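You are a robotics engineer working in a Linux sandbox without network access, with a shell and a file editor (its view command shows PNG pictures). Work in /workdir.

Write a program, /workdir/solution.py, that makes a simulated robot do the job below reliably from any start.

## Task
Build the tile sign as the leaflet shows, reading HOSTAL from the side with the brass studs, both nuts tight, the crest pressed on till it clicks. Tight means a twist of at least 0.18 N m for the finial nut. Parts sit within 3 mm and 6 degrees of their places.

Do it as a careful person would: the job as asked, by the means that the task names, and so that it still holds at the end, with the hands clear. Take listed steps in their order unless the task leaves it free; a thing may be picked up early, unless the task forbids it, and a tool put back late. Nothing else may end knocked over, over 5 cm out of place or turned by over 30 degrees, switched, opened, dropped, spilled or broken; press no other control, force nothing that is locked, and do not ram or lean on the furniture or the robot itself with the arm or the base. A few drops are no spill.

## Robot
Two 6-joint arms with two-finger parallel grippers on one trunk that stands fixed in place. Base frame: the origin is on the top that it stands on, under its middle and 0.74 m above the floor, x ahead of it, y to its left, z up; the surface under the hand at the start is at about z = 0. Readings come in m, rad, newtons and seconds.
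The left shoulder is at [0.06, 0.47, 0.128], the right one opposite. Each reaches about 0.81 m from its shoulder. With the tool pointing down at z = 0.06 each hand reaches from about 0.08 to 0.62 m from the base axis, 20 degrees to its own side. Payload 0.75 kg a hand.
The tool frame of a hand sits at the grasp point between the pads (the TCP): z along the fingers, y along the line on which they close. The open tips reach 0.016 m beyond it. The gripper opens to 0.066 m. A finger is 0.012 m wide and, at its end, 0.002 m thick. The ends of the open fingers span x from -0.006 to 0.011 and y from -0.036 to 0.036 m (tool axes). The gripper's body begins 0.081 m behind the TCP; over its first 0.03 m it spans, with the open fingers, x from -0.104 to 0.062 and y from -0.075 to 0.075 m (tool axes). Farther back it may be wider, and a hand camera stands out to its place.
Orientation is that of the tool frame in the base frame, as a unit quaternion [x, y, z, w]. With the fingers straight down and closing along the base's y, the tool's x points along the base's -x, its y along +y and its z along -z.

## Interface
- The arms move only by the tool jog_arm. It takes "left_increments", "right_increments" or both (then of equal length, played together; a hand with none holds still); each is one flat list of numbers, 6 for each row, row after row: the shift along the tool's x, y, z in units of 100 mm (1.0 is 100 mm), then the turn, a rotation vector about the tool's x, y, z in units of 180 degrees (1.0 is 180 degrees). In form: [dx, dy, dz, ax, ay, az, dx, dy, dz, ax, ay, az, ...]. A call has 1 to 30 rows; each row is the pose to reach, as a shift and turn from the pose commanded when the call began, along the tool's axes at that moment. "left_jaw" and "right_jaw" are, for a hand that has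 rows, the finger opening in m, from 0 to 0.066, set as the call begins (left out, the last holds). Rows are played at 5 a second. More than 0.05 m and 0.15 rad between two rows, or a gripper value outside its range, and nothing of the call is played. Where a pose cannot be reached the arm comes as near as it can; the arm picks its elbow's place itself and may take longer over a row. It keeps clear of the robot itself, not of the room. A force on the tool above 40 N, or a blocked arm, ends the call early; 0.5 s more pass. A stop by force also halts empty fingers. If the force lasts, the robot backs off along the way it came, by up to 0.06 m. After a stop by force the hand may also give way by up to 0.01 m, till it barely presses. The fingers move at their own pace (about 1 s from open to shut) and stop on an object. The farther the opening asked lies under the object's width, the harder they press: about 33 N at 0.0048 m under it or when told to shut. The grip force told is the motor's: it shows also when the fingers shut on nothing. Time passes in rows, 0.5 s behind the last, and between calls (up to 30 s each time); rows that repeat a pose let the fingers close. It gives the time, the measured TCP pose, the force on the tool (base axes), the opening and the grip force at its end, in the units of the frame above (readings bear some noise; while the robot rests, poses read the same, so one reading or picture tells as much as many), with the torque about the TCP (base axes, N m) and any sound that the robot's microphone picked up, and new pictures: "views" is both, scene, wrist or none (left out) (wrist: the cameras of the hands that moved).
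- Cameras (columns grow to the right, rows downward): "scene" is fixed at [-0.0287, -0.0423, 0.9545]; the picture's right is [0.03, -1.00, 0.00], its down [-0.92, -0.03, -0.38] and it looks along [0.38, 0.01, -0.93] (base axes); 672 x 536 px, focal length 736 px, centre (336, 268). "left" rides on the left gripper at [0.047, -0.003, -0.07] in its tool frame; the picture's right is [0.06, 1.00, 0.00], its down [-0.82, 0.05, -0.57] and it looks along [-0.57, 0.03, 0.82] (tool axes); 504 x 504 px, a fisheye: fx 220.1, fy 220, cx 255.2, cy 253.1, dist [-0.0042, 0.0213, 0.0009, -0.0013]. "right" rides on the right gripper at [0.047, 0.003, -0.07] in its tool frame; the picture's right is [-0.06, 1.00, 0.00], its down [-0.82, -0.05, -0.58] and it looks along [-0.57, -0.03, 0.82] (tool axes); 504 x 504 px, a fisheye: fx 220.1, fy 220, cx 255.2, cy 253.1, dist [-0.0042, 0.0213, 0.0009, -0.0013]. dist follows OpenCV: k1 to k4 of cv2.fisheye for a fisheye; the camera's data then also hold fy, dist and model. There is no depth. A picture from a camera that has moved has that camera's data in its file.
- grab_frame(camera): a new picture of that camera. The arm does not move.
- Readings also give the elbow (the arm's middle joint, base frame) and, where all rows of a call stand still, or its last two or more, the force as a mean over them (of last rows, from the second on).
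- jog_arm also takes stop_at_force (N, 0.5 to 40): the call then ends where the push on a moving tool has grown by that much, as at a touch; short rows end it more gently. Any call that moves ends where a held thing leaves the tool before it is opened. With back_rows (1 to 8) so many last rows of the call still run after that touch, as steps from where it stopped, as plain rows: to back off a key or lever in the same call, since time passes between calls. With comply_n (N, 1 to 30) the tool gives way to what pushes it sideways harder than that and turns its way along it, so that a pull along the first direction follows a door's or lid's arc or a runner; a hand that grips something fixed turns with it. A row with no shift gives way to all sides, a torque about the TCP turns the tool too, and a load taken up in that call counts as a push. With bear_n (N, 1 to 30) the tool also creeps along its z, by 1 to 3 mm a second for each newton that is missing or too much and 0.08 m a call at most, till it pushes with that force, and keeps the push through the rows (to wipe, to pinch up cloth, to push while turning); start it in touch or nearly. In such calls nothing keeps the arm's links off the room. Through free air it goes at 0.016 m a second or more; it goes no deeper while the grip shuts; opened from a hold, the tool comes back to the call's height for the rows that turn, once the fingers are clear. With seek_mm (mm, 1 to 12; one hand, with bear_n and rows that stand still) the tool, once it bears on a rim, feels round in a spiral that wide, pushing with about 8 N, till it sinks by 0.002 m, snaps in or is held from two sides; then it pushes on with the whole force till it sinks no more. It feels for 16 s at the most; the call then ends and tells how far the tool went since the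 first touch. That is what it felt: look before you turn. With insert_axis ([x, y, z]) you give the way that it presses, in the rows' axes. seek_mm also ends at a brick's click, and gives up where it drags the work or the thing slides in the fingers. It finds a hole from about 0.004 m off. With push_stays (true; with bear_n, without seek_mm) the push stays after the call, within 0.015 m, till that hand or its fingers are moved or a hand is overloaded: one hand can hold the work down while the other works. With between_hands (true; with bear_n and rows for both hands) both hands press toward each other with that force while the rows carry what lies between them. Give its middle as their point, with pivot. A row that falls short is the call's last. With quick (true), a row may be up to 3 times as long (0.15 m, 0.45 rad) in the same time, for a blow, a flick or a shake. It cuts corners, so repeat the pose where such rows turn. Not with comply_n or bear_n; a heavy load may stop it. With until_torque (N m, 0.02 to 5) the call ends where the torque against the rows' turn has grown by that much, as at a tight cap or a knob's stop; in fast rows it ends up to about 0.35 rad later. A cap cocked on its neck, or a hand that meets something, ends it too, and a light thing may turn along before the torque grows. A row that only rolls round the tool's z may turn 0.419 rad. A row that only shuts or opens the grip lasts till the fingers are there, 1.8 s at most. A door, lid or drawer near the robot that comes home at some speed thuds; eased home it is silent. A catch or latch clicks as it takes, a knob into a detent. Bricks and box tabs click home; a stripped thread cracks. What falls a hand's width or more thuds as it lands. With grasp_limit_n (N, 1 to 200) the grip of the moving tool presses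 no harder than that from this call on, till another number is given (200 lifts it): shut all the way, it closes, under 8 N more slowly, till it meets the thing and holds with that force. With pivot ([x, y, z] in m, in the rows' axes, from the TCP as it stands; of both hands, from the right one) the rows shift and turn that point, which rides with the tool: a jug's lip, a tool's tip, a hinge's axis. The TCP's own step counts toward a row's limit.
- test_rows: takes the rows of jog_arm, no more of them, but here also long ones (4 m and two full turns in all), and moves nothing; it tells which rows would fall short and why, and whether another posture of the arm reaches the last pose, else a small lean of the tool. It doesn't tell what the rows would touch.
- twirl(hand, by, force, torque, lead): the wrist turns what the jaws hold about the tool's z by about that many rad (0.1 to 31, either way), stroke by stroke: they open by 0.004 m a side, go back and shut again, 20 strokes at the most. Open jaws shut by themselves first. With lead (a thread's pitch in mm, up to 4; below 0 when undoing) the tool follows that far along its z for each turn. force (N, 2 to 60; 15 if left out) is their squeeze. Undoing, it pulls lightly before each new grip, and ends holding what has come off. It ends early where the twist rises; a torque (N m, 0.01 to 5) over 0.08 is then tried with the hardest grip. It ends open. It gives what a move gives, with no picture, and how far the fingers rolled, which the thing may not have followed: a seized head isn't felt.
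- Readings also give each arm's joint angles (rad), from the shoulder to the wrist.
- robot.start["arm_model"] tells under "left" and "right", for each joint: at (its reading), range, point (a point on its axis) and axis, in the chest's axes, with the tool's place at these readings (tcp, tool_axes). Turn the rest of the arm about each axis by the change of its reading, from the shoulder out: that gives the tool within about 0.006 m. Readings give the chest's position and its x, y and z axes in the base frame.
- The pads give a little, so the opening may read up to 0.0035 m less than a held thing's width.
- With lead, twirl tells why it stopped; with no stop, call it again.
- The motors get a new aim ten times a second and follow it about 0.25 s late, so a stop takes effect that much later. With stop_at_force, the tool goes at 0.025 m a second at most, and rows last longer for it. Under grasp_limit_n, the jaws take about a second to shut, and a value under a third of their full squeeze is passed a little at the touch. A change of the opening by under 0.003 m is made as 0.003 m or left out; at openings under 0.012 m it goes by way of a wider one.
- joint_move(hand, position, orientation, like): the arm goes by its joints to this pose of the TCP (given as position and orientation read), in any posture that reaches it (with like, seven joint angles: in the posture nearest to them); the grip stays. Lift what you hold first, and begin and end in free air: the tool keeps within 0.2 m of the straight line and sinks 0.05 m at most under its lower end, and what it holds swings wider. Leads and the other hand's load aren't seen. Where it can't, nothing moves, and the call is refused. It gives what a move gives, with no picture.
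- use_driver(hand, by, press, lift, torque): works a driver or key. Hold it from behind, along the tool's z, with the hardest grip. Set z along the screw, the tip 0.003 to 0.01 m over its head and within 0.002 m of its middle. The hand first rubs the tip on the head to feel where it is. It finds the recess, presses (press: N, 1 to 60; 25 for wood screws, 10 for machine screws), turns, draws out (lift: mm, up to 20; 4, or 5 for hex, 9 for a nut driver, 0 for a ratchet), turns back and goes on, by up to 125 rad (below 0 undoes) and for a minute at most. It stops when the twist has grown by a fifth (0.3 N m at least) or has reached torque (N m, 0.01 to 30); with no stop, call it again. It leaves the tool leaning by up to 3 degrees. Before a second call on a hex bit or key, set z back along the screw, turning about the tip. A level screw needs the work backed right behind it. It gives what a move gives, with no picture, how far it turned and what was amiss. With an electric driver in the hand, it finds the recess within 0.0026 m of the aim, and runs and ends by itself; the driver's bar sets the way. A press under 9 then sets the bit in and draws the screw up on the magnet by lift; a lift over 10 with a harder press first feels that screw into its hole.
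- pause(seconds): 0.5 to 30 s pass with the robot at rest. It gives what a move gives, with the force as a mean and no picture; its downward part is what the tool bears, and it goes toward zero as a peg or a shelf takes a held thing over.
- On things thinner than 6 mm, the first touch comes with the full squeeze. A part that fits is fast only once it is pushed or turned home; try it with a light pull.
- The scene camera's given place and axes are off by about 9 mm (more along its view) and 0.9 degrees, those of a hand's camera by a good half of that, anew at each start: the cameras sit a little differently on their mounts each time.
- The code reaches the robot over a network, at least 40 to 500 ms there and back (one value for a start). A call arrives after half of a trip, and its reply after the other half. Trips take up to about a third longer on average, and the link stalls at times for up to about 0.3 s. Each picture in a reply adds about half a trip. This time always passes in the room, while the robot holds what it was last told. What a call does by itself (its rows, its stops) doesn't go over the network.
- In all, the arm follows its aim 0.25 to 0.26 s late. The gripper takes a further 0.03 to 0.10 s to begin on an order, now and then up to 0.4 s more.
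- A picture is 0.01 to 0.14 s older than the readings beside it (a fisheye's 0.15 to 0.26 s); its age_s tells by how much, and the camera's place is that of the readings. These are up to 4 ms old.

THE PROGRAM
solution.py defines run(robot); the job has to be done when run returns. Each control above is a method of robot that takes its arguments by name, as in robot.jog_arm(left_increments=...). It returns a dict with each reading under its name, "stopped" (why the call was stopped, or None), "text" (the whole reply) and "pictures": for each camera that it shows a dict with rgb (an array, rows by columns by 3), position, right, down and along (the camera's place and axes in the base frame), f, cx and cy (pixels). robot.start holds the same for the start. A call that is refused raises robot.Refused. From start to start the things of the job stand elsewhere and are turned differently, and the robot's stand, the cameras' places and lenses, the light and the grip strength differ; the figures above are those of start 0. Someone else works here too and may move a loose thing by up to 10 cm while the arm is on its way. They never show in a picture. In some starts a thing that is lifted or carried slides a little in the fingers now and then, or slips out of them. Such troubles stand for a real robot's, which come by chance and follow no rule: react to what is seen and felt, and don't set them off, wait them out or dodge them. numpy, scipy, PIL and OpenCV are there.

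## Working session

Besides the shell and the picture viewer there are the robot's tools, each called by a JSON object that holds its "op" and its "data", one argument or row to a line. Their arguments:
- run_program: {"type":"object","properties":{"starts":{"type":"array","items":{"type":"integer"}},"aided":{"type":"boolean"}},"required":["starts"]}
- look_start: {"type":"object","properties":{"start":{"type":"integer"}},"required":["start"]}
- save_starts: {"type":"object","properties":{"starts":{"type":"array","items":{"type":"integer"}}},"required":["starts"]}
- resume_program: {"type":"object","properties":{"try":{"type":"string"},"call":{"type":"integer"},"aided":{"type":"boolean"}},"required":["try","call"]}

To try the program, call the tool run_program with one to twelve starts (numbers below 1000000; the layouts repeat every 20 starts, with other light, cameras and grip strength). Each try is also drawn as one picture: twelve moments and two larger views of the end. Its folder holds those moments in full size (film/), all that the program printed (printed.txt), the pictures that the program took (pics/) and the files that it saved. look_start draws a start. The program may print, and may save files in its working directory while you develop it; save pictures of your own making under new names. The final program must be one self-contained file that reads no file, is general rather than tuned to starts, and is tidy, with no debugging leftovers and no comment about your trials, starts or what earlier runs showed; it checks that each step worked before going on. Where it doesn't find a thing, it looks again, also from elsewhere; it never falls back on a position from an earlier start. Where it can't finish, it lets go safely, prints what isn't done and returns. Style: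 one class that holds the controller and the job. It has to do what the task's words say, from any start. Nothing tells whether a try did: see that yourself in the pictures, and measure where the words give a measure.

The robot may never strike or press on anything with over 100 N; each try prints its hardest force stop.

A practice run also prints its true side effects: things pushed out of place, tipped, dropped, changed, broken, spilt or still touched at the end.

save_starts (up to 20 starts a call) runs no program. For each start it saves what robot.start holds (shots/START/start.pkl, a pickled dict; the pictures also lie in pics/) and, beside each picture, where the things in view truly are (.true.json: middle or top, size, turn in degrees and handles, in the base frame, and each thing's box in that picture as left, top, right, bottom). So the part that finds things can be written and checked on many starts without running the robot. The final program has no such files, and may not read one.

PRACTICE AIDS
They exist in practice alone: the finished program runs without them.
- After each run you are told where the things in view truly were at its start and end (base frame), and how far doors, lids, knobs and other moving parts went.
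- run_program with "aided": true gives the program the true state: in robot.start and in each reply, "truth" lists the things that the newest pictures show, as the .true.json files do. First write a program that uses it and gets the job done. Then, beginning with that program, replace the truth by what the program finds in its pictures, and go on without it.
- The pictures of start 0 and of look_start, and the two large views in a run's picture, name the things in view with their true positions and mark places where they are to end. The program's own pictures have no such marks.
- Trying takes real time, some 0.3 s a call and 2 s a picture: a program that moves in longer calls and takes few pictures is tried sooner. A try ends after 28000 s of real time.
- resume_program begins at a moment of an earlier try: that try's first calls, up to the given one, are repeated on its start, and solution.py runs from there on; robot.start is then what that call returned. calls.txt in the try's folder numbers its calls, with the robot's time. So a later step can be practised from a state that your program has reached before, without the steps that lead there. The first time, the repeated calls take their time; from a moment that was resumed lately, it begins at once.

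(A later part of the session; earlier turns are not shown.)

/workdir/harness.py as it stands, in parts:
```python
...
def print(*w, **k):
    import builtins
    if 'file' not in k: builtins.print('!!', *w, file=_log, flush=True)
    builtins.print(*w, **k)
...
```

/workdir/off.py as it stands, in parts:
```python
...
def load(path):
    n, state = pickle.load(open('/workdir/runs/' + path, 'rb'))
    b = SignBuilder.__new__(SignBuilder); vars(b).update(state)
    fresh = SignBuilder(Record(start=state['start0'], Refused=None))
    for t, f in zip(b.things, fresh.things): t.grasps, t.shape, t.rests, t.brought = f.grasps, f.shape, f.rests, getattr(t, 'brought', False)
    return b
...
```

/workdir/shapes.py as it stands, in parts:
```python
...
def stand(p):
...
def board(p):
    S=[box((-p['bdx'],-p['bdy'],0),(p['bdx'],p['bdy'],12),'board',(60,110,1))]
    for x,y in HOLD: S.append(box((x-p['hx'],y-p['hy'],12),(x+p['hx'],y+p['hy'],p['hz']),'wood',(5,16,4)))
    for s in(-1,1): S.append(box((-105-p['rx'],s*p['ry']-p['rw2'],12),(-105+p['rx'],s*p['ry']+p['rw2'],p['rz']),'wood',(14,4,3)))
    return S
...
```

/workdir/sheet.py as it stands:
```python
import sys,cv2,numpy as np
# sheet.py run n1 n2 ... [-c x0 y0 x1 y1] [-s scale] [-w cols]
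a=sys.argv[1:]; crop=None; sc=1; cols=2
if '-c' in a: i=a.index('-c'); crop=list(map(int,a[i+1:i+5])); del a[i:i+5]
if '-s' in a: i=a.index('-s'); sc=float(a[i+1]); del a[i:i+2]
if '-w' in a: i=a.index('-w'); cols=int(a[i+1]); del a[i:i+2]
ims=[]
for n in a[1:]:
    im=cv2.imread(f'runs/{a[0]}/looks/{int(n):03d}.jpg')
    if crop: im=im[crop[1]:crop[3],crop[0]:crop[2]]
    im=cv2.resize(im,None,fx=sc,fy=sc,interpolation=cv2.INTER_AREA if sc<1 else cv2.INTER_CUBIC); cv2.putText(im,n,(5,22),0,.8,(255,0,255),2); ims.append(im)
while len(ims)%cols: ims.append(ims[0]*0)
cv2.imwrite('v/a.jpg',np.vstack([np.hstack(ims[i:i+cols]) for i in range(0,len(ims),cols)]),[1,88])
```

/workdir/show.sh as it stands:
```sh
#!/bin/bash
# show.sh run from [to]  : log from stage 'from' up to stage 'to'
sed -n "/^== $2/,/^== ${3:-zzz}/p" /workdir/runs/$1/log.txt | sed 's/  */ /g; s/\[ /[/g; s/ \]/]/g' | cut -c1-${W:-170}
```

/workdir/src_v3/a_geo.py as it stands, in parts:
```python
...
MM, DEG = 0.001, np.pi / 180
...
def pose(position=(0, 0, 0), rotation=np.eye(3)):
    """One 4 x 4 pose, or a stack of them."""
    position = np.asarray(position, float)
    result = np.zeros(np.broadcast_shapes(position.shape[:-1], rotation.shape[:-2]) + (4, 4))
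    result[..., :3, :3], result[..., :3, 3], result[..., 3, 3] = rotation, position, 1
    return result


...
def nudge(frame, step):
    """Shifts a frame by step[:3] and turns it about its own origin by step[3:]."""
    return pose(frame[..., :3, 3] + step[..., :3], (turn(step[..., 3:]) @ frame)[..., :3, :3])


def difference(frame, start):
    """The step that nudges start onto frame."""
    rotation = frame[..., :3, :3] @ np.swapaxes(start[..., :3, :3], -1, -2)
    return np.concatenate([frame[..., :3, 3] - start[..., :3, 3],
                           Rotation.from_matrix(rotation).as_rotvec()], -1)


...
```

```bash
cd /workdir; W=190 ./show.sh 028_start25 'crest' | cut -c1-190 | head -150; cat runs/028_start25/printed.txt | tail; ls runs/028_start25
```

```text
== crest at call 710 clock 1306.8 real 830
 plan crest l:start:9 l:board:8 l:board:37 l:goal:60
 #713 travel r to[215.8 -363. 259.2] q[35. -31. 115. 0. 95. 38.] droop[-0.6 -0.5 1.9 0.1 2. -4.8]
 #714 jaws l 73.0 -> 65.8 0.1N
 #716 travel l to[405.3 110.4 78.7] q[-40. 34. 67. -12. 85. 153.] droop[-0.1 19. 12. -4.1 -3. 2.3]
 #717 look170 l stand:76/379 crest:74/179
 #718 reach l by[-3.5 -2.2 -14.9] err[1.4 0.7 -1.1][0.3 -0.1 0.1] F[4. -2.9 -0.5]
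 #719 look171 l stand:78/325 crest:72/197
 #720 reach l by[-4.7 -2. -21.5] err[2.5 0.6 1.3][-0.2 -0.4 0.1] F[0.3 -0.4 1.4]
 #721 reach l by[-3.4 -1. -7.2] err[0.5 -1.2 0.9][-0.1 -0.2 -0.1] F[1. -0.8 1.4]
 #722 reach l by[-0.5 1.2 -0.9] err[-1.5 -0.2 -0.9][0.1 0.4 -0.1] F[-0.3 -1.3 1.6]
 #723 reach l by[1.5 0.2 0.9] err[-0.4 1.6 -1.5][0.2 0.2 0.2] F[4.1 -2.5 -1.]
 #724 reach l by[0.4 -1.6 1.5] err[0.1 0.9 1.7][0.2 -0.2 -0.1] F[-0.8 0.3 -1.3]
 #725 reach l by[-0.1 -0.9 -1.7] err[-0. -2. 0.7][-0.4 -0.1 -0.2] F[-1.2 1.7 1.2]
 #726 jaws l 0.0 -> 53.9 33.4N
 #727 reach l by[0. 0. 40.] err[-0.8 1.5 -5.7][0.6 0.4 0.5] F[0.8 -0.7 -2.5]
 plan crest l:start:9 l:board:8 l:board:37 l:goal:60
 #731 travel l to[286.1 428. 75.] q[-13. -20. 142. 2. 55. -48.] droop[5.2 12.6 12.3 -4.4 -6.2 10.1]
 #732 look172 l stand:94/84 crest:95/220 crest@[-76.8 341.3 48.][-34. 91.5 24.8]
 #733 reach l by[5.6 0.9 -26.8] err[-0.7 -1.4 -0.2][0. 0.1 0.3] F[-0.2 0.5 0.2]
 #734 reach l by[0.7 1.4 -7.8] err[3. -0.6 1.9][-0.1 -0.1 -0.] F[-0.2 -1.3 0.9]
 #735 reach l by[-3. 0.6 -1.9] err[1.3 0.3 2.7][-0.1 -0.6 0.2] F[2.9 -0.3 -0.4]
 #736 reach l by[-1.3 -0.3 -2.7] err[-0.8 0. -2.3][0.1 0.4 -0.2] F[0.3 0.2 0.7]
 #737 reach l by[0.8 -0. -3.7] err[-0.6 -0.5 0.7][0.1 0.3 -0.2] F[-4.6 -0.2 16.2]
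 #738 jaws l 71.8 -> 65.8 0.5N
 #739 reach l by[-4.3 -5.8 54.5] err[-2.3 1.7 0.4][0.1 -0.3 -0.2] F[0.2 -1. -2.4]
 #740 look173 l stand:95/97 crest:97/187
 plan crest l:start:36 l:goal:60
 #741 jaws l 73.0 -> 65.8 0.0N
 #742 travel l to[321.3 450.7 70.2] q[9. 12. 114. -18. 90. -17.] droop[2.7 25. 6.1 -0.2 -6.7 6.4]
 #743 look174 l stand:92/151 crest:84/172
 #744 reach l by[-12.2 -9.9 -18.7] err[1.4 -1.2 1.1][0.2 -0. -0.1] F[0.7 0.5 1.2]
 #745 look175 l stand:92/125 crest:87/186
 #746 reach l by[-12.5 -5.1 -18.6] err[-0.1 2. 1.5][0.1 -0.4 0.2] F[0.8 0. 1.5]
 #747 reach l by[-2.9 -3.8 -6.3] err[0.6 -0.7 -1.][0. 0.2 -0.2] F[0.7 0.6 1.7]
 #748 jaws l 0.0 -> 53.7 33.1N
 #749 reach l by[0. 0. 40.] err[-1.6 -0.1 1.][-0. -0.1 0.2] F[-0.2 0.1 -2.7]
 plan crest l:start:37 l:goal:60
 #752 travel l to[320.8 82.2 192.6] q[-74. 10. 103. 62. 65. -101.] droop[-2.1 20.5 9.5 -6.8 -3.7 -8.5]
 #753 look176 l stand:87/150 crest:99/247 crest@[-1.2 1. 167.][2.2 -3.4 0.3]
 #754 reach l by[1.7 -0.7 4.3] err[1.1 1.6 -0.2][0.4 -0. -0.1] F[-1.3 1.1 -1.6]
 #755 travel r to[403.1 -1.8 146.6] q[41. 43. 47. 44. 84. 78.] droop[-1.6 13.2 22. -7.3 -2.3 -5.3]
 refit 0.63/377
 refit 0.71/366
 refit 0.69/373
 #756 look177 r stand:64/369 crest:88/102 crest@[1.5 2.3 172.5][0.1 0.5 0.4]
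 #757 reach l by[-1.7 -2.1 -6.8] err[1.2 0. 1.2][-0.4 0.1 0.4] F[-0.1 -0.4 1.2]
 #758 reach l by[-1.2 -0. -5.2] err[0.8 -1.1 0.7][0.1 0.2 -0.3] F[0.3 -0.5 0.3]
 #759 creep l to[-0. -0.3 -0.1 0.1 -0.3 -0.2] [-0.1 -0.1 -0.3] F[0.3 -0.4 1.2]
 #760 look178 l stand:87/247 crest:100/232 crest@[-0.8 -0.8 158.8][-0.1 -0.2 -0.3]
 refit 0.66/358
 refit 0.74/362
 refit 0.74/367
 #761 look179 r stand:64/338 crest:93/123 crest@[-0.4 -0.7 158.6][-0. -0. -0.4]
 #762 creep l to[-1. -0.1 -0. -0.8 -0.1 -0.] [0. 0. -0.5] F[0.7 -0.3 0.1]
 #763 creep l to[-0.6 0.5 -0. -0.5 0.5 0.] [0.2 0. -0.3] F[0.3 -0.2 0.6]
 #764 creep l to[0.1 -0.4 2.6 0.2 -0.4 2.7] [0.1 -0.2 -0.2] F[-3. 0.5 4.4]
 #765 creep l to[1.8 -0.8 6.5 1.9 -0.8 6.5] [0. -0.8 -0.1] F[-2.7 2.3 5.4]
 #766 look180 l stand:89/245 crest:96/229 crest@[1. -0.8 152.5][0. 0.1 -0.1]
 refit 0.66/356
 refit 0.75/360
 refit 0.76/379
 #767 look181 r stand:66/352 crest:95/113 crest@[1.4 -0.6 152.5][0.1 1.5 -0.]
 #768 reach l by[-2.1 0.9 13.1] err[0.3 0.7 -1.4][0.5 -0.2 -0.2] F[0.3 0.1 -2.]
 #769 reach l by[-0.3 -0.7 -2.6] err[-0.6 -1.9 0.7][-0.6 0.1 -0.1] F[0.9 0. 0.6]
 #770 creep l to[-0.6 -1.4 -0.2 -0.6 -1.4 -0.4] [-0.7 0.1 -0.] F[-0.4 -0.5 0.2]
 refit 0.88/229
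 #771 look182 l stand:86/199 crest:88/229 crest@[-1.5 -1. 157.5][-0.7 -1.3 0.2]
 refit 0.67/356
 refit 0.71/359
 refit 0.76/376
 #772 look183 r stand:64/350 crest:85/123 crest@[-0.8 -0.7 157.5][-0.5 0.4 -0.1]
 #773 creep l to[-0.2 -1. 0. -0.2 -0.9 -0.1] [-0.4 0.6 0.1] F[-0.5 -0.3 0.]
 #774 creep l to[-0.4 -0. 0.3 -0.4 -0. 0.2] [-0.2 0.6 -0.1] F[0.2 -1.5 0.4]
 #775 creep l to[1. -0. 3. 1.1 -0. 3.] [-0.2 0.3 -0.3] F[-0.4 -0.9 2.7]
 #776 creep l to[2.7 -0.7 7.1 2.8 -0.7 6.9] [-0.8 -0.7 -0.3] F[-0.8 1.2 6.4]
 #777 look184 l stand:86/194 crest:87/230 crest@[1.2 -0.4 153.1][-0.7 -1.8 -0.3]
 refit 0.64/354
 refit 0.77/366
 refit 0.75/356
 #778 look185 r stand:63/341 crest:83/121 crest@[1.6 -0.3 153.1][-0.6 -0.7 -0.3]
 #779 reach l by[-1.3 0.7 12.8] err[-0. 2.3 -2.2][0. -0.3 -0.2] F[1.1 0.9 -2.9]
 #780 reach l by[0.1 -2.3 -1.8] err[0.7 -0.1 0.9][0.3 -0.2 0.1] F[-0.5 3. -1.]
 #781 creep l to[0.1 -2. 0.4 0.1 -2. 0.4] [-0. 0.2 0.2] F[0.3 0. 0.7]
 #782 look186 l stand:84/187 crest:88/231 crest@[0.2 -1.3 159.4][0. 0.1 0.2]
 refit 0.66/353
 refit 0.70/340
 refit 0.74/371
 #783 look187 r stand:64/332 crest:83/126 crest@[0.5 -1.3 159.3][0.1 0.4 0.2]
 #784 creep l to[-0.6 -1.7 1. -0.6 -1.7 1.] [0.1 0.5 -0.] F[1.3 -1.2 0.9]
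 #785 creep l to[-0.2 -0. -0.2 -0.2 -0. -0.2] [-0.1 0.2 0.1] F[-0.5 -0.5 0.5]
 #786 creep l to[0.4 -0.9 3.7 0.4 -0.9 3.6] [-0.3 -0. 0.1] F[-0.7 0. 1.8]
 #787 creep l to[1.9 -1.7 7.4 2.1 -1.7 7.2] [-0.6 -0.6 -0.4] F[-0.8 0. 6.1]
 #788 look188 l stand:87/190 crest:89/236 crest@[1.4 -0.6 153.][-0.5 -1. -0.2]
 refit 0.64/336
 refit 0.70/345
 refit 0.73/355
 #789 look189 r stand:63/323 crest:82/123 crest@[1.7 -0.5 153.][-0.4 0.9 -0.3]
 #790 reach l by[-1.2 0.9 12.7] err[1.1 3.3 -0.5][0.6 0.1 0.2] F[0.6 0. -2.6]
 #791 reach l by[-1.1 -3.3 -3.5] err[-0.6 -0.9 1.][-0.5 -0. 0.2] F[0.2 -0.6 1.8]
 #792 creep l to[-0.9 -1.6 0.4 -0.8 -1.6 0.3] [-0.3 0. -0.1] F[-0.4 -0.5 0.7]
 #793 look190 l stand:84/164 crest:89/241 crest@[-0.1 -1.4 159.2][-0.3 -0.1 -0.2]
 refit 0.65/354
 refit 0.70/343
 refit 0.75/362
 #794 look191 r stand:64/326 crest:84/123 crest@[0.2 -1.3 159.1][-0.2 0.2 -0.2]
 #795 creep l to[-0.3 -1.3 -0. -0.2 -1.3 -0.1] [-0.2 0.2 -0.4] F[0.2 -0.7 -0.2]
 #796 creep l to[-0.4 -1. 0.3 -0.2 -1. 0.2] [-0.2 0.2 -0.4] F[-0.3 0.4 0.3]
 #797 reach l by[0.1 0.7 6.7] err[1.2 3. -1.1][0.1 0.1 0.4] F[0.3 0.1 -1.7]
 #798 creep l to[0.8 1.2 -0.3 0.7 1.2 -0.2] [0.3 0.1 0.2] F[-1.3 3.1 -0.2]
 #799 creep l to[0.4 0.4 1.1 0.3 0.4 1.1] [0.2 0.2 0.3] F[-0.6 3.2 -0.5]
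 #800 creep l to[0.2 -1.3 0.9 0.2 -1.3 1.] [0. -0.1 0.2] F[0.8 -0.3 0.8]
 #801 reach l by[-0.1 1.4 6.1] err[-0.9 0.1 -0.2][-0.1 -0.1 0.] F[0.1 -0.5 -2.1]
 #802 creep l to[-0.2 -0.9 0.1 -0.2 -0.9 0.] [-0.1 -0.1 -0.] F[-0.4 0. 1.1]
 #803 creep l to[-0.1 -1.1 0.3 -0.1 -1.1 0.2] [-0.1 -0.1 -0.2] F[-1.3 0. 0.]
 #804 creep l to[-0.2 -0.4 0.4 -0.2 -0.4 0.4] [-0.2 -0. -0.1] F[1.1 -0.9 1.]
 #805 creep l to[0.5 -1.1 3.5 0.7 -1.2 3.4] [-0.3 -0.5 -0.4] F[-1.8 1.1 4.2]
 #806 creep l to[3.8 -2.1 7.2 3.9 -2.1 7.1] [-0.4 -1.3 -0.4] F[-1.2 0.2 7.]
 #807 look192 l stand:84/152 crest:83/246 crest@[3.3 -1.1 152.8][-0.3 -1. -0.3]
 refit 0.65/342
 refit 0.73/350
 refit 0.74/360
 #808 look193 r stand:65/322 crest:81/113 crest@[3.6 -1. 152.7][-0.1 3. -0.3]
 #809 reach l by[-2.7 1.3 12.5] err[1.3 0.9 -0.5][-0.1 0.1 0.2] F[0.5 -3.2 -2.]
 #810 reach l by[-1.3 -0.9 -3.5] err[0.8 0.7 -0.1][0.2 -0.1 0.2] F[-0.2 0. 1.7]
 #811 creep l to[-0.9 -0.2 -1.2 -0.9 -0.2 -1.1] [0.5 -0.1 -0.] F[0.5 0.4 0.7]
 #812 look194 l stand:86/111 crest:84/196 crest@[0.4 -0.7 157.7][0.5 0. -0.]
 refit 0.65/350
 refit 0.74/352
 refit 0.74/367
 #813 look195 r stand:65/323 crest:82/125 crest@[0.5 -0.6 157.7][0.7 0.4 -0.]
 #814 creep l to[-0.6 -1.6 0.1 -0.4 -1.7 0.3] [0.5 0.5 -0.4] F[-0.1 -2. 0.]
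 #815 creep l to[0.3 -0.8 0.9 0.3 -0.8 1.] [0.3 0.5 -0.] F[0. -0.1 1.3]
 #816 creep l to[0.8 -0.4 3.2 0.9 -0.4 3.2] [0.2 0.1 -0.1] F[-1. -0.5 3.6]
 #817 creep l to[1.7 -0.6 7.2 1.8 -0.7 7.1] [-0.2 -1. -0.5] F[0.6 -1.3 5.4]
 #818 look196 l stand:71/110 crest:87/197 crest@[2.1 -0.4 153.][-0. -0.1 -0.6]
 refit 0.64/346
 refit 0.72/345
 refit 0.72/355
 #819 look197 r stand:66/325 crest:84/122 crest@[2.1 -0.3 153.][0.1 0.7 -0.6]
 #820 reach l by[-1.8 2.9 12.7] err[-0.3 2.9 0.7][0. -0.1 -0.2] F[0.2 -1. -2.5]
 #821 reach l by[0.3 -2.9 -4.7] err[-1. -0.4 -2.2][0.2 0.1 0.2] F[0. 3.4 -0.2]
 #822 creep l to[-0.8 -1.4 0.2 -0.8 -1.4 0.2] [-0. 0.1 0.1] F[0.4 1.4 -0.1]
 #823 look198 l stand:80/96 crest:86/200 crest@[-0.2 1. 159.][0. 0.1 0.1]
 refit 0.66/348
 refit 0.71/349
 refit 0.73/357
 #824 look199 r stand:64/323 crest:81/126 crest@[-0.1 1.1 159.][0.1 0.2 0.1]
 #825 creep l to[0.6 -1.1 1.2 0.5 -1.1 1.2] [0.1 -0.1 0.3] F[-0.2 -1.1 0.8]
 #826 creep l to[0.8 -0.5 0. 0.7 -0.5 0.] [-0.1 -0. 0.3] F[0.4 -1.1 0.8]
first nut: the fingers slid off the first nut
first nut: the fingers missed the first nut
first nut: the first nut is not where it was seen
crest: the crest would not go in
The sign is built.
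calls 901 looks 220 real 1042
calls.txt
ck_A.pkl
ck_H.pkl
ck_L.pkl
ck_O.pkl
ck_S.pkl
ck_T.pkl
ck_bar.pkl
ck_crest.pkl
ck_first_nut.pkl
ck_second_nut.pkl
film
film.png
log.txt
looks
pics
printed.txt
solution.py
```

```bash
cd /workdir; W=170 ./show.sh 028_start25 'first nut' 'second nut' | head -48 | cut -c1-170; python sheet.py 028_start25 95 96 97 98 99 100 101 102 -w 4 -s 0.62
```

```text
== first nut at call 364 clock 650.4 real 432
 plan first nut l:start:1 l:goal:0
 #365 travel r to[216.9 -362.2 252.9] q[35. -31. 115. 0. 95. 37.] droop[-0.3 -7.7 16.8 -3.3 1.4 -5.2]
 #366 jaws l 44.0 -> 43.6 0.1N
 #367 travel l to[479.2 288.9 90.] q[-21. 22. 87. -3. 73. 6.] droop[-2.7 23.7 4.8 4.3 1.1 -4.1]
 #368 look94 l stand:76/207 first:74/66
 #369 reach l by[0.2 2.2 -30.6] err[1. -0.3 1.4][-0.3 -0.2 0.2] F[-0.2 0.1 0.8]
 refit 0.61/104
 refit 0.60/101
 refit 0.93/81
 #370 look95 l stand:93/81 first:78/68
 #371 reach l by[-0.8 -0. -23.] err[-1.3 2.1 -0.6][0.1 -0. 0.1] F[-0.7 -0.1 1.]
 #372 reach l by[1.3 -2.1 -5.4] err[0.3 -0.5 -0.4][-0. 0. -0.3] F[-1.4 1.3 0.7]
 #373 jaws l 0.0 -> 25.0 33.2N
 #374 reach l by[0. 0. 40.] err[-1.2 -0.9 -2.1][0.2 0.4 0.] F[-0.8 -1. -3.1]
 plan first nut l:start:0 l:goal:10
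 #375 travel l to[335.7 259.9 189.5] q[-40. -5. 104. 5. 79. -7.] droop[-4.7 15.8 12.5 2.4 -2.2 -8.8]
 refit 0.31/213
 refit 0.76/185
 #376 look96 l stand:76/185 bar:53/38 first:88/66 first nut@[20.9 190.1 136.5][-1. 0.9 -122.1]
 #377 reach l by[-20.1 -10.9 -12.2] err[3. 0.7 2.8][-0.4 -0.1 -0.3] F[2.9 -1.9 0.1]
 #378 travel r to[286.8 80. 219.4] q[68. 16. 81. -1. 31. 138.] droop[3.3 17.6 15. -2.7 10.3 -2.2]
 refit 0.35/127
 refit 0.50/123
 refit 0.50/127
 #379 look97 r stand:37/127 bar:14/35 first nut@[4.9 178.1 131.1][-0.2 -0.5 -120.]
 #380 reach l by[-3. -0.4 -9.9] err[-1.3 -1.1 -2.6][0.2 0.1 0.1] F[0.2 0. 0.6]
 #381 reach l by[2.1 1.3 -1.3] err[-0.2 -1.1 -0.4][0.1 0. 0.] F[0. -1.3 1.3]
 #382 creep l to[-0.5 0.5 0.2] [0.2 0.3 -0.] F[-0.4 -1.3 0.9]
 #383 look98 l stand:81/197 H:36/33 first:83/70 first nut@[-0.8 178.2 115.3][0. 0.4 -120.3]
 refit 0.40/117
 refit 0.50/121
 refit 0.50/124
 #384 look99 r stand:39/120 first nut@[-0.9 178.3 115.7][0.1 0.3 -120.3]
 #385 creep l to[-0.3 1.9 1.] [0.3 -0.1 0.] F[0.4 0.6 0.2]
 #386 creep l to[-1.5 0.6 0.] [0.4 0.2 0.2] F[0.7 0.2 0.6]
 #387 reach l by[-0. -0.8 6.8] err[-1.6 0.4 0.3][-0.1 -0.4 -0.4] F[-0.4 -0.3 -2.1]
 #388 creep l to[0.3 -2.6 -0.8] [-0.3 -0.3 -0.8] F[-0.4 0.1 0.8]
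 #389 creep l to[0.8 0.9 2.2] [-0.3 -0.3 -0.6] F[2.7 -2.6 0.7]
 #390 creep l to[0.9 0.8 -1.3] [0.1 -0.2 -0.2] F[0. 0.3 0.1]
 #391 creep l to[-0.3 -0.5 -0.] [-0.1 -0.2 -0.3] F[0.8 -0.6 1.]
 #392 creep l to[-1.6 -0.2 -2.5] [-0.4 0.1 -0.1] F[0.9 0.2 -0.1]
 #393 look100 l stand:81/236 H:38/26 first:85/71 first nut@[-1.6 176.7 102.6][-0.8 0.8 -120.2]
 refit 0.46/112
 refit 0.49/111
 refit 0.77/87
 #394 look101 r stand:77/87 crest:56/73 first nut@[-5. 189.8 102.1][0.4 -1.6 -120.1]
 #395 travel r to[219.4 -357.4 253.5] q[35. -31. 115. 1. 95. 37.] droop[11. -2.7 16.8 2.1 -8.8 10.3]
```

View /workdir/v/a.jpg

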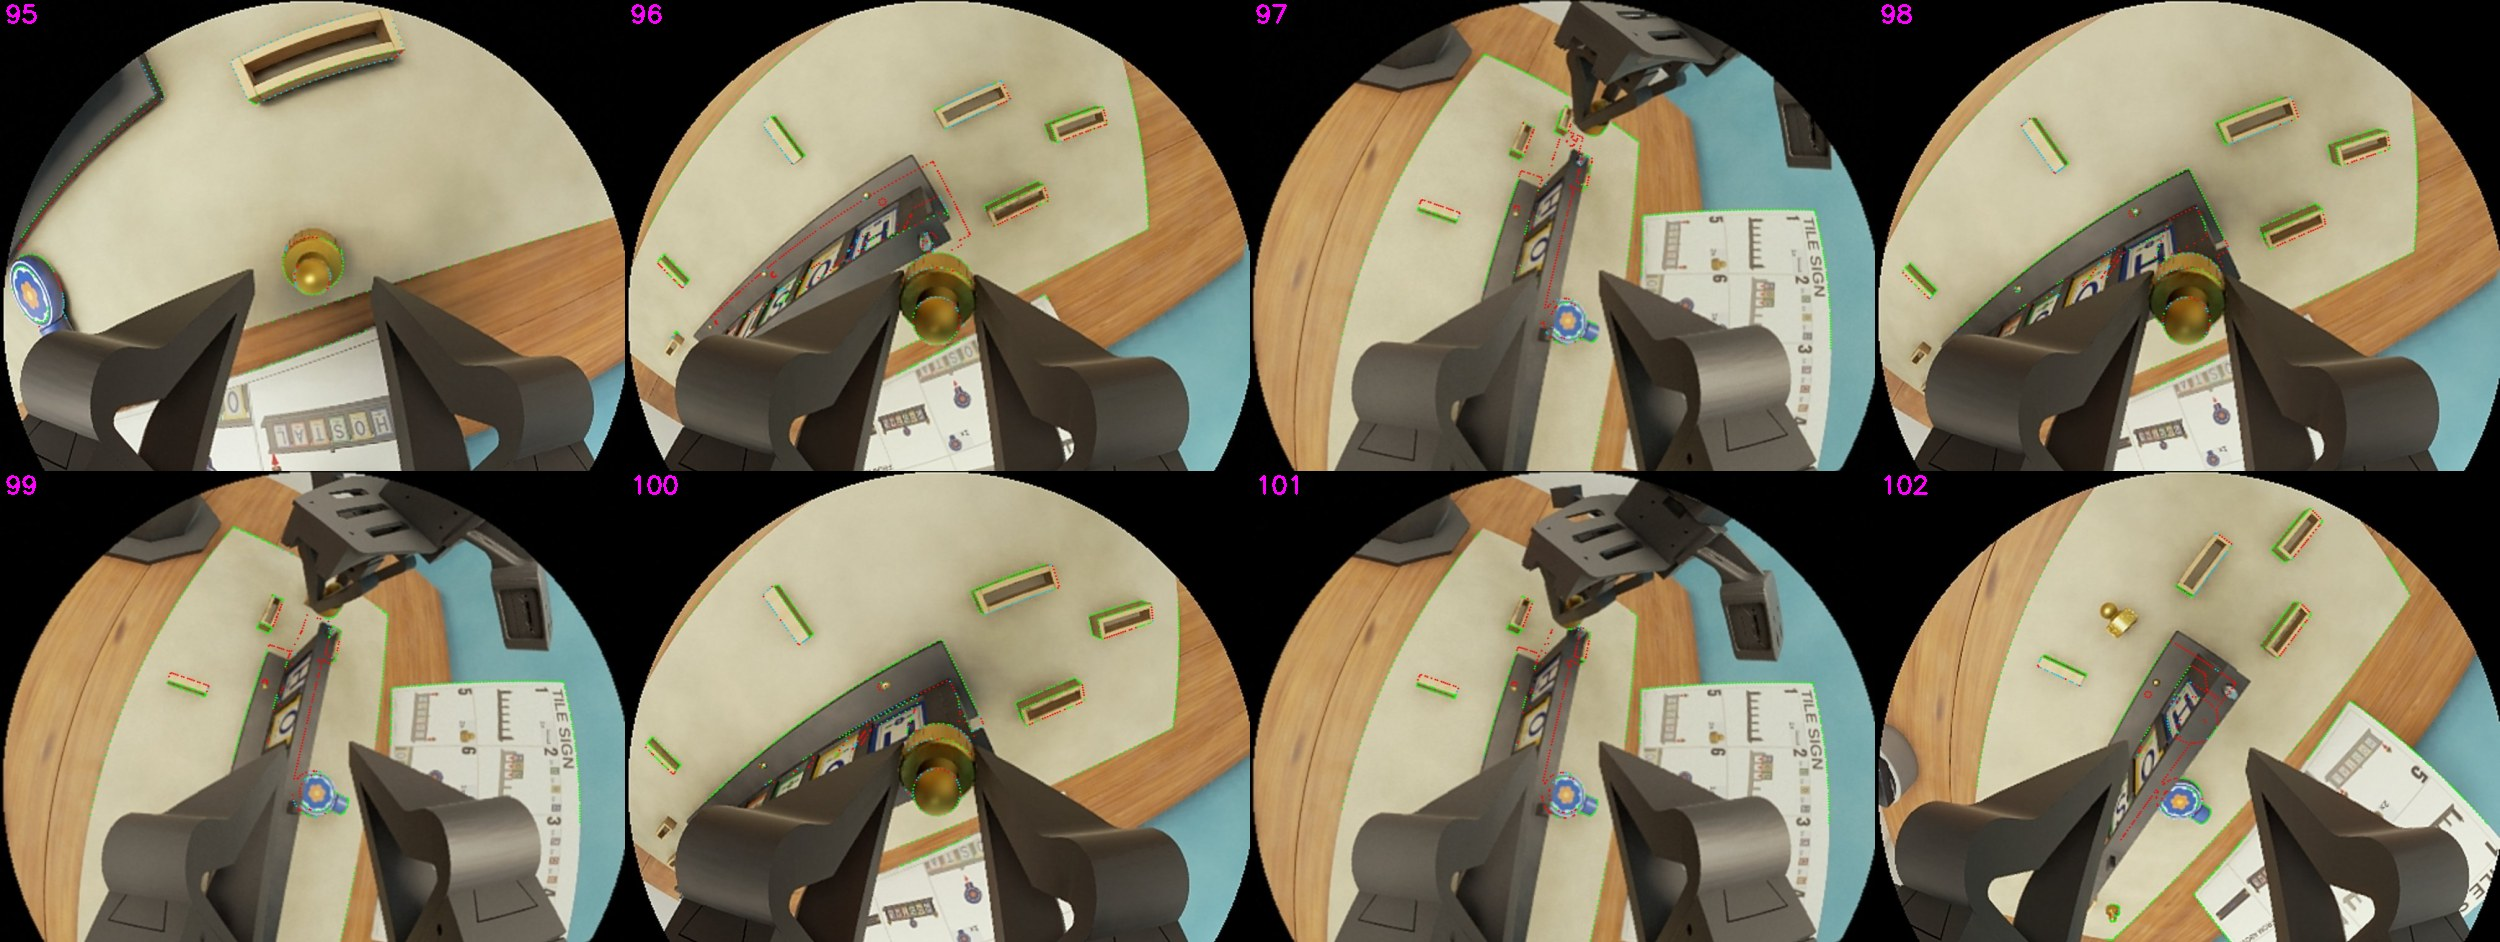

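```bash
cd /workdir; cat off.py; cat > wander.py <<'E'
import sys
from off import *
for run in sys.argv[1:]:
    print(run)
    first=None
    for st in 'H O S T A L bar first_nut second_nut crest'.split():
        try: b=load(f'{run}/ck_{st}.pkl')
        except Exception as e: continue
        if b.stand.pose is None: continue
        d=difference(b.stand.pose,pose()); f=difference(b.board.pose,pose())
        if first is None: first=d,f; print('  stand',np.round(d[:3]/MM,1),np.round(d[3:]/DEG,2),'board',np.round(f[:3]/MM,1),np.round(f[3:]/DEG,2))
        e=difference(b.stand.pose,nudge(pose(),first[0]))
        print(f'   {st:10}',np.round(e[:3]/MM,1),np.round(e[3:]/DEG,1),'|',np.round((f-first[1])[:3]/MM,1),np.round((f-first[1])[3:]/DEG,1))
E
python wander.py 028_start{27,38,25,28} 2>&1 | sed 's/  */ /g'; grep -c refit runs/028_start*/log.txt; grep -h '!!' runs/025*/log.txt runs/028*/log.txt | grep -v 'calls\|built' | sort | uniq -c
```

```text
# offline access to a checkpoint: from off import *; b = load('025_start27/ck_first_nut.pkl')
import sys, os
src = ''.join(open(f'/workdir/src/{n}.py').read() for n in ('a_geo','b_shapes','c_grasps','d_see','e_move','f_job'))
exec(compile(src, 'solution', 'exec')); exec(open('/workdir/devlib.py').read())
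def load(path):
    n, state = pickle.load(open('/workdir/runs/' + path, 'rb'))
    b = SignBuilder.__new__(SignBuilder); vars(b).update(state)
    fresh = SignBuilder(Record(start=state['start0'], Refused=None))
    for t, f in zip(b.things, fresh.things): t.grasps, t.shape, t.rests, t.brought = f.grasps, f.shape, f.rests, getattr(t, 'brought', False)
    return b
def brief(P): return ' '.join(f"{h.arm.name[0]}:{h.kind}:{np.degrees(np.arccos(np.clip(-(h.frame@h.grasp.pose)[2,2],-1,1))):.0f}" for h in P)
028_start27
 stand [ 4.6 0.2 13.1] [0.1 0. 0.11] board [362.8 -28.8 -0. ] [-0.04 0.05 0.06]
 H [0. 0. 0.] [ 0. -0. -0.] | [0. 0. 0.] [0. 0. 0.]
 O [ 0.1 0.2 -0.1] [-0.1 0.2 -0.1] | [-0.4 0.1 -0. ] [-0. 0. 0.]
 S [ 0.3 -0.1 -0.4] [-0.1 0.1 -0.1] | [-0.4 0.1 -0. ] [-0. -0. 0.]
 T [ 0.5 0. -0.3] [-0.1 0.1 -0.1] | [-0.3 -0.2 -0.2] [-0.1 -0.1 0. ]
 A [ 0.3 0.2 -0.3] [-0.1 0.1 -0.1] | [-0.2 -0. -0.3] [-0.1 -0.1 0. ]
 L [ 0.5 0.1 -0.2] [-0.1 0.2 -0.1] | [-0.6 -0.3 -0.2] [-0.1 -0. 0. ]
 bar [ 0.5 -0.2 0. ] [-0.2 0.1 -0.1] | [-0.7 -0.3 -0.3] [-0.1 -0.1 0.1]
 first_nut [ 0.7 -0.1 -0.3] [-0.1 0. -0.1] | [-0.8 -0.5 -0.3] [-0. -0.2 0. ]
 second_nut [ 0.6 -0.2 -1. ] [-0.1 -0.2 -0.1] | [-1.2 -0.6 -0.4] [-0. -0.1 0.1]
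 crest [ 0.3 -0.1 -0.9] [-0.1 -0.2 -0.2] | [-1.5 -0.5 -0.4] [-0.1 0.1 0.1]
028_start38
 stand [ 5.1 -0.1 13.4] [-0.01 -0.06 -0.05] board [349.1 -78.9 0. ] [0.02 0.08 2.87]
 H [0. 0. 0.] [ 0. 0. -0.] | [0. 0. 0.] [0. 0. 0.]
 O [-0.2 0.5 -0.6] [0.1 0.2 0. ] | [-0.6 0.1 0. ] [-0.1 0. -0. ]
 S [ 0. 0.2 -0.3] [0. 0.2 0.1] | [-1. 0.2 0.1] [-0.1 0. -0. ]
 T [ 0.1 0.2 -0.2] [0. 0.1 0. ] | [-0.9 0.3 0.1] [-0.1 0. -0. ]
 A [ 0. 0.6 -0.5] [0. 0.1 0.1] | [-1.2 0.5 0.2] [-0. 0.1 -0. ]
 L [-0.2 0.2 -0.8] [-0. 0.1 0.1] | [-1.2 0.5 0.4] [0. 0.1 0.1]
 bar [ 0.1 -0.1 -0.5] [-0.1 0.1 0. ] | [-1.2 0.4 0.5] [-0. 0.1 0.1]
 first_nut [ 0.1 0. -0.6] [-0.1 0.1 0. ] | [-1.1 0.4 0.4] [0. 0.1 0.1]
 second_nut [-0.7 0.2 -0.6] [-0.1 -0.1 0. ] | [-1.1 0.4 0.5] [0. 0.1 0. ]
 crest [-0.4 0.1 -1.1] [-0.1 0.1 0.1] | [-1.4 0.3 0.7] [-0. 0.1 0.1]
028_start25
 stand [ 5.1 -0.1 12.7] [ 0.03 -0.17 0.07] board [326.4 79.2 0. ] [-0.01 -0.02 -4.36]
 H [0. 0. 0.] [ 0. -0. 0.] | [0. 0. 0.] [0. 0. 0.]
 O [-0.3 0.4 0. ] [ 0. 0.3 -0.1] | [-0.1 0.3 -0. ] [-0. -0. 0.1]
 S [-0.1 -0.1 -0.1] [-0. 0.2 -0.1] | [ 0.1 0.4 -0. ] [-0.1 -0.1 0. ]
 T [ 0. -0.1 -0.1] [-0.1 0.3 -0.1] | [0.4 0.2 0.1] [ 0. -0. -0.1]
 A [-0.2 -0. 0.1] [-0.1 0.3 -0.1] | [0. 0.4 0.1] [ 0.1 -0. -0. ]
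 L [-0.2 0.1 -0.1] [-0. 0.3 -0.1] | [0.1 0.2 0.1] [ 0. -0.1 -0. ]
 bar [-0.2 0.2 0.2] [-0.1 0.2 -0.1] | [0.1 0.2 0.1] [ 0. -0.1 0. ]
 first_nut [-0.2 0.2 0.3] [-0.1 0.3 -0.1] | [0. 0.3 0. ] [-0. -0.2 0. ]
 second_nut [ 0.1 0.3 -0.3] [-0.1 -0.2 -0.2] | [-0.1 0.2 0.7] [0.1 0. 0.1]
 crest [ 0.6 0.6 -0.8] [-0. -0. -0.2] | [-0.1 0.2 0.8] [ 0.1 -0. 0. ]
028_start28
 stand [ 4.9 -0. 13.5] [-0.02 -0.14 -0.02] board [ 363.9 -102.9 0. ] [ 0. -0.01 -0.21]
 H [0. 0. 0.] [-0. -0. -0.] | [0. 0. 0.] [0. 0. 0.]
 O [ 0.1 0.6 -0.3] [0.1 0.4 0.1] | [-0.3 -0.4 0.1] [0. 0. 0.1]
 S [ 0.2 0.2 -0.5] [ 0. 0.3 -0.1] | [-0.2 1.1 0.4] [ 0. 0.1 -0. ]
 T [ 0.4 0.1 -0.6] [ 0.1 0.2 -0. ] | [-0. 1.4 0.4] [ 0.1 -0. 0. ]
 A [-0.1 0.4 -0.6] [-0. 0.2 0. ] | [-0.1 1.5 0.6] [0.1 0. 0.1]
 L [ 0.1 0.2 -0.7] [-0.1 0.2 0. ] | [-1. 1.4 1. ] [0.1 0. 0.2]
 bar [ 0.3 0.1 -0.6] [-0.1 0.2 -0. ] | [-1. 1.4 1. ] [0.1 0. 0.2]
 first_nut [ 0.3 0.1 -0.7] [-0.1 0.2 -0.1] | [-0.8 1.3 1.1] [0.1 0. 0.1]
 second_nut [ 0.2 0.1 -0.9] [-0.1 0.1 -0. ] | [-0.7 1.2 1.1] [0. 0. 0.1]
 crest [ 0.2 0. -1.2] [0.1 0. 0. ] | [-0.4 1.3 1.2] [ 0. -0. 0.]
runs/028_start22/log.txt:23
runs/028_start23/log.txt:42
runs/028_start25/log.txt:113
runs/028_start27/log.txt:46
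runs/028_start28/log.txt:24
runs/028_start38/log.txt:35
      1 !! A: a pose is out of the right arm's reach
      3 !! A: the A is not where it was seen
      1 !! A: the left arm was stopped: stopped in row 5 (left hand): the arm was blocked (hand on something outside); the commanded pose is now the measured one
      1 !! A: the stand is not where it was seen
      1 !! H: the H is not where it was seen
      1 !! L: the L is not where it was seen
      1 !! S: a pose is out of the right arm's reach
      2 !! Stopped, as the first nut could not be fitted. Not fitted: first nut, second nut, crest.
      1 !! bar: the bar would not go in
      1 !! crest: the crest would not go in
      7 !! first nut: no chain of grasps takes the first nut to its place
      2 !! first nut: the fingers missed the first nut
      2 !! first nut: the fingers slid off the first nut
      3 !! first nut: the first nut is not where it was seen
      6 !! first nut: the first nut was not found
```

```bash
cd /workdir; python - <<'E'
import json,glob
f=sorted(glob.glob('shots/3/*scene*.true.json')+glob.glob('shots/3/pics/*scene*.true.json'))[0]
d=json.load(open(f))
for t in (d if isinstance(d,list) else d.get('things',d)): print({k:v for k,v in t.items() if k!='box'} if isinstance(t,dict) else t)
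E
grep -l 'stand is not' runs/*/log.txt; python wander.py $(grep -l 'stand is not' runs/025*/log.txt | cut -d/ -f2) | sed 's/  */ /g'
```

```text
{'name': 'sign stand', 'centre': [0.365, -0.065, 0.067], 'size': [0.384, 0.07, 0.109], 'yaw': -91.0, 'tilt': 0, 'foot_top_z': [0.012, 0.121]}
{'name': 'blue letter tile', 'centre': [0.373, 0.275, 0.05], 'size': [0.05, 0.008, 0.075], 'yaw': -91.0, 'tilt': 0, 'foot_top_z': [0.012, 0.087]}
{'name': 'yellow letter tile', 'centre': [0.409, -0.321, 0.05], 'size': [0.05, 0.008, 0.075], 'yaw': -91.0, 'tilt': 0, 'foot_top_z': [0.012, 0.087]}
{'name': 'green letter tile', 'centre': [0.357, -0.405, 0.05], 'size': [0.05, 0.008, 0.075], 'yaw': -91.0, 'tilt': 0, 'foot_top_z': [0.012, 0.087]}
{'name': 'orange letter tile', 'centre': [0.321, 0.191, 0.05], 'size': [0.05, 0.008, 0.075], 'yaw': -91.0, 'tilt': 0, 'foot_top_z': [0.012, 0.087]}
{'name': 'red letter tile', 'centre': [0.421, 0.189, 0.05], 'size': [0.05, 0.008, 0.075], 'yaw': -91.0, 'tilt': 0, 'foot_top_z': [0.012, 0.087]}
{'name': 'purple letter tile', 'centre': [0.309, -0.318, 0.05], 'size': [0.05, 0.008, 0.075], 'yaw': -91.0, 'tilt': 0, 'foot_top_z': [0.012, 0.087]}
{'name': 'top bar', 'centre': [0.255, -0.062, 0.032], 'size': [0.38, 0.02, 0.019], 'yaw': -91.0, 'tilt': 0, 'foot_top_z': [0.022, 0.041]}
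{'name': 'finial nut', 'centre': [0.284, 0.227, 0.027], 'size': [0.026, 0.026, 0.03], 'yaw': -81.0, 'tilt': 0, 'foot_top_z': [0.012, 0.042]}
{'name': 'finial nut', 'centre': [0.495, -0.152, 0.027], 'size': [0.026, 0.026, 0.03], 'yaw': -36.0, 'tilt': 0, 'foot_top_z': [0.012, 0.042]}
{'name': 'flower crest', 'centre': [0.446, 0.034, 0.022], 'size': [0.055, 0.024, 0.07], 'yaw': -37.0, 'tilt': 97, 'foot_top_z': [0.006, 0.038]}
{'name': 'beige work board', 'centre': [0.36, -0.065, 0.013], 'size': [0.84, 0.33, 0.026], 'yaw': -91.0, 'tilt': 0, 'foot_top_z': [0.0, 0.026]}
{'name': 'tile sign leaflet', 'centre': [0.64, -0.1, 0.133], 'size': [0.42, 0.193, 0.265], 'yaw': -90.0, 'tilt': 0, 'foot_top_z': [0.0, 0.265]}
runs/025_start38/log.txt
025_start38
 stand [ 4.9 -0.2 13.6] [-0.04 -0.07 -0.05] board [349.1 -79. 0.1] [0.04 0.09 2.85]
 H [0. 0. 0.] [-0. -0. 0.] | [0. 0. 0.] [0. 0. 0.]
 O [-0.2 0.4 -0.9] [0.1 0.2 0. ] | [-0.6 0.2 0. ] [-0. 0. 0.1]
 S [ 0.1 0.3 -0.7] [0.1 0.2 0.1] | [-0.6 0.7 0.1] [-0.1 0. 0. ]
 T [ 0.1 0.4 -0.6] [0. 0.2 0.1] | [-0.6 0.7 0.2] [-0. 0. 0.]
 A [-0. 0.5 -0.6] [0. 0.2 0.1] | [-0.4 0.4 0.4] [-0. 0. 0.]
 L [-5.7 0.8 -0.9] [-0.1 0.3 1.8] | [-2.2 0.7 -0.1] [0. 0.1 0.3]
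 bar [-5.5 0.7 -0.7] [-0.1 0.1 1.7] | [-2.1 0.7 -0.1] [0. 0.2 0.3]
 first_nut [-5.7 0.7 -0.7] [-0. 0.2 1.7] | [-2.2 0.7 -0. ] [0.1 0.1 0.2]
```

```bash
cd /workdir; W=150 ./show.sh 028_start25 'crest' | grep -v refit | sed -n '/!! crest/,$p' | cut -c1-150 | head -70; tail -1 runs/028_start25/log.txt; python sheet.py 028_start25 178 179 180 181 -w 4 -s 1
```

```text
!! crest: the crest would not go in
 #843 jaws r 61.1 -> 61.1 0.1N
 #844 reach r by[21.8 -31.2 39.7] err[0. 2. -2.][-0.1 0.2 0.1] F[-4.8 -4.6 -0.8]
 #846 jaws l 0.0 -> 53.4 31.7N
 #847 jaws r 66.0 -> 66.0 0.0N
 plan crest l:start:69 l:goal:69
 #848 travel r to[219. -357.4 255.3] q[35. -31. 115. 1. 95. 37.] droop[3.1 3.1 11. 1.5 -2.8 -0.6]
 #849 travel l to[321. 83.8 198.3] q[-76. 10. 109. 75. 66. -116.] droop[2.1 16.6 11.1 -10.7 -0.2 3.6]
 #850 look206 l stand:56/34 crest:90/210 crest@[-1.1 2.8 176.8][0.3 1.9 0.2]
 #851 reach l by[0.6 -2.8 -6.3] err[-0.6 -1.6 0.6][-0.4 -0. -0.2] F[0.2 0. 0.8]
 #852 travel r to[416.4 45.9 144.1] q[40. 53. 41. 65. 79. 5.] droop[-4.4 23.4 1.9 -12. 8. 5.]
 #853 look207 r stand:60/367 T:44/18 crest:96/99 crest@[-0.3 -1.8 170.7][-0.2 -1.1 -0.2]
 #854 reach l by[0.6 1.7 -4.7] err[0.2 -1.5 0.5][0.2 -0. -0.2] F[-0.3 -0.2 1.1]
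 #855 reach l by[-0.2 1.5 -4.5] err[-0.3 1.1 0.5][-0.2 0.2 0.1] F[0.5 0. 0.6]
 #856 creep l to[-0.3 0.5 -0.2 -0.3 0.5 -0.3] [-0.2 0.1 0.1] F[0.2 -1. 0.5]
 #857 look208 l stand:82/87 crest:89/192 crest@[-0.6 1. 157.9][0.1 0.2 0.1]
 #858 look209 r stand:59/367 T:41/17 crest:88/95 crest@[-0.4 1. 157.9][0.1 0. 0.1]
 #859 creep l to[0.2 0.2 -0.7 0.2 0.2 -0.6] [0.3 -0.3 0.1] F[-0.7 2.1 0.1]
 #860 creep l to[0.7 0.3 -0. 0.6 0.3 0.] [0.1 -0.1 0.3] F[-0.1 -0.3 -0.5]
 #861 creep l to[0.7 0.8 3.1 0.6 0.8 3.2] [0.2 -0.5 0.3] F[-0.7 1.7 4.2]
 #862 creep l to[2. -0.6 6.8 2. -0.6 6.9] [0. -1.4 0.1] F[-1.4 1.5 7.]
 #863 look210 l stand:76/91 crest:87/196 crest@[1.1 -0.8 152.8][0. -0.3 -0.1]
 #864 look211 r stand:60/369 T:29/17 crest:88/112 crest@[1.1 -0.8 152.8][0.1 -0.4 -0.1]
 #865 reach l by[-0.7 0.8 13.] err[-2. -0.2 -0.6][0.5 -0.3 -0.3] F[0.2 0.3 -2.8]
 #866 reach l by[1.9 0.2 -3.4] err[0.7 0.4 1.1][-0.4 0.4 0.2] F[-1.1 1.5 0.]
 #867 creep l to[0.7 0.1 0.2 0.7 0.1 0.1] [-0.3 0.3 0.] F[0.1 -0.8 0.3]
 #868 look212 l stand:73/79 crest:87/187 crest@[1. 0.3 158.7][-0.3 0.4 -0.]
 #869 look213 r stand:59/370 T:29/17 crest:92/97 crest@[1.1 0.3 158.7][-0.2 0.4 -0.]
 #870 creep l to[0.8 -0.1 -2.2 0.8 -0.1 -2.2] [-0.1 0.4 0.] F[-0.6 -0.5 0.5]
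 #871 creep l to[0.7 0. -0.5 0.7 0. -0.5] [-0. 0.4 0.1] F[0.7 -0.5 -0.4]
 #872 creep l to[-0.1 -0.1 2.9 -0.2 -0.1 2.8] [-0.3 0.1 0.4] F[0.4 0.6 1.4]
 #873 creep l to[0.2 -0.8 6.9 0.1 -0.8 6.8] [-0.4 -0.2 0.3] F[-0.7 0.5 4.2]
 #874 look214 l stand:76/93 crest:87/192 crest@[-0.1 -0.7 152.7][-0.4 0.4 0.3]
 #875 look215 r stand:62/378 T:35/17 crest:86/99 crest@[-0. -0.7 152.8][-0.3 -0.1 0.3]
 #876 reach l by[-0.4 1.1 13.1] err[-1. -0.1 0.5][-0.2 0. -0.] F[0.7 0.6 -2.4]
 #877 reach l by[1. 0. -4.5] err[-0. -0.1 2.1][0.3 -0.1 -0.2] F[0.4 0.2 0.7]
 #878 creep l to[0.5 0.7 -0.4 0.6 0.7 -0.3] [0.3 -0. -0.2] F[0.5 -1.2 0.7]
 #879 look216 l stand:74/81 crest:88/193 crest@[0.4 1.2 158.3][0.4 0.1 -0.2]
 #880 look217 r stand:62/376 T:39/18 crest:94/97 crest@[0.5 1.2 158.3][0.5 0. -0.2]
 #881 creep l to[0.2 2.3 -2.2 0.1 2.4 -2.] [0.7 -0.1 0.2] F[-0.6 0.4 0.7]
 #882 creep l to[0.5 0.5 1.2 0.5 0.5 1.3] [0.4 -0.2 0.] F[-0.7 2.5 -0.9]
 #883 creep l to[-0.8 -2.1 1.5 -0.8 -2.1 1.6] [0.2 0.1 0.1] F[0.3 0.3 0.1]
 #884 creep l to[-0.5 -2.1 -0.5 -0.5 -2.1 -0.5] [0. 0.2 0.1] F[-1.1 -0.2 0.]
 #885 look218 l stand:85/116 crest:88/189 crest@[-0.9 -2. 145.4][0.1 0.6 0.2]
 #886 look219 r stand:61/386 T:33/18 crest:83/103 crest@[-0.7 -2. 145.5][0.3 0.2 0.2]
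 #887 creep l to[-0.9 -1.8 1.6 -1. -1.8 1.6] [0.1 0.2 0.3] F[0.1 0.1 1.8]
 #888 creep l to[-0.6 -1.5 2.3 -0.8 -1.5 2.4] [0.1 0.2 0.5] F[-0.5 2. 2.6]
 #895 ** jog_arm {'heard': 'snap'}
 #897 jaws l 71.3 -> 66.0 0.1N
 #898 reach l by[-51.6 5.8 18.1] err[-0. -3.9 2.8][-0.5 -0.1 -0.2] F[0.2 -3. -0.8]
 #899 look220 l stand:88/365 crest:94/135 crest@[-1.8 0.4 139.4][0.5 0.3 -1.]
!! The sign is built.
 #900 travel l to[220.6 363.4 253.6] q[-32. -31. 115. -4. 99. -34.] droop[12.5 9.6 7.8 1.3 5.6 11.3]
 #901 travel r to[217.9 -358.9 254.8] q[35. -31. 115. 1. 95. 37.] droop[-6.2 6.1 -2.9 0.5 6.6 -8.5]
end bar@[-1. 0.6 91.1][-0.5 -0.1 180.] H@[0.8 141.5 14.9][0.1 -0.3 -0.3] O@[1. 85.4 14.8][0.2 -0. -0.] S@[1.7 28.7 14.2][-0. 0. -0.9] T@[2. -28.4 14.]
!! calls 901 looks 220 real 1042
!! calls 901 looks 220 real 1042
```

View /workdir/v/a.jpg

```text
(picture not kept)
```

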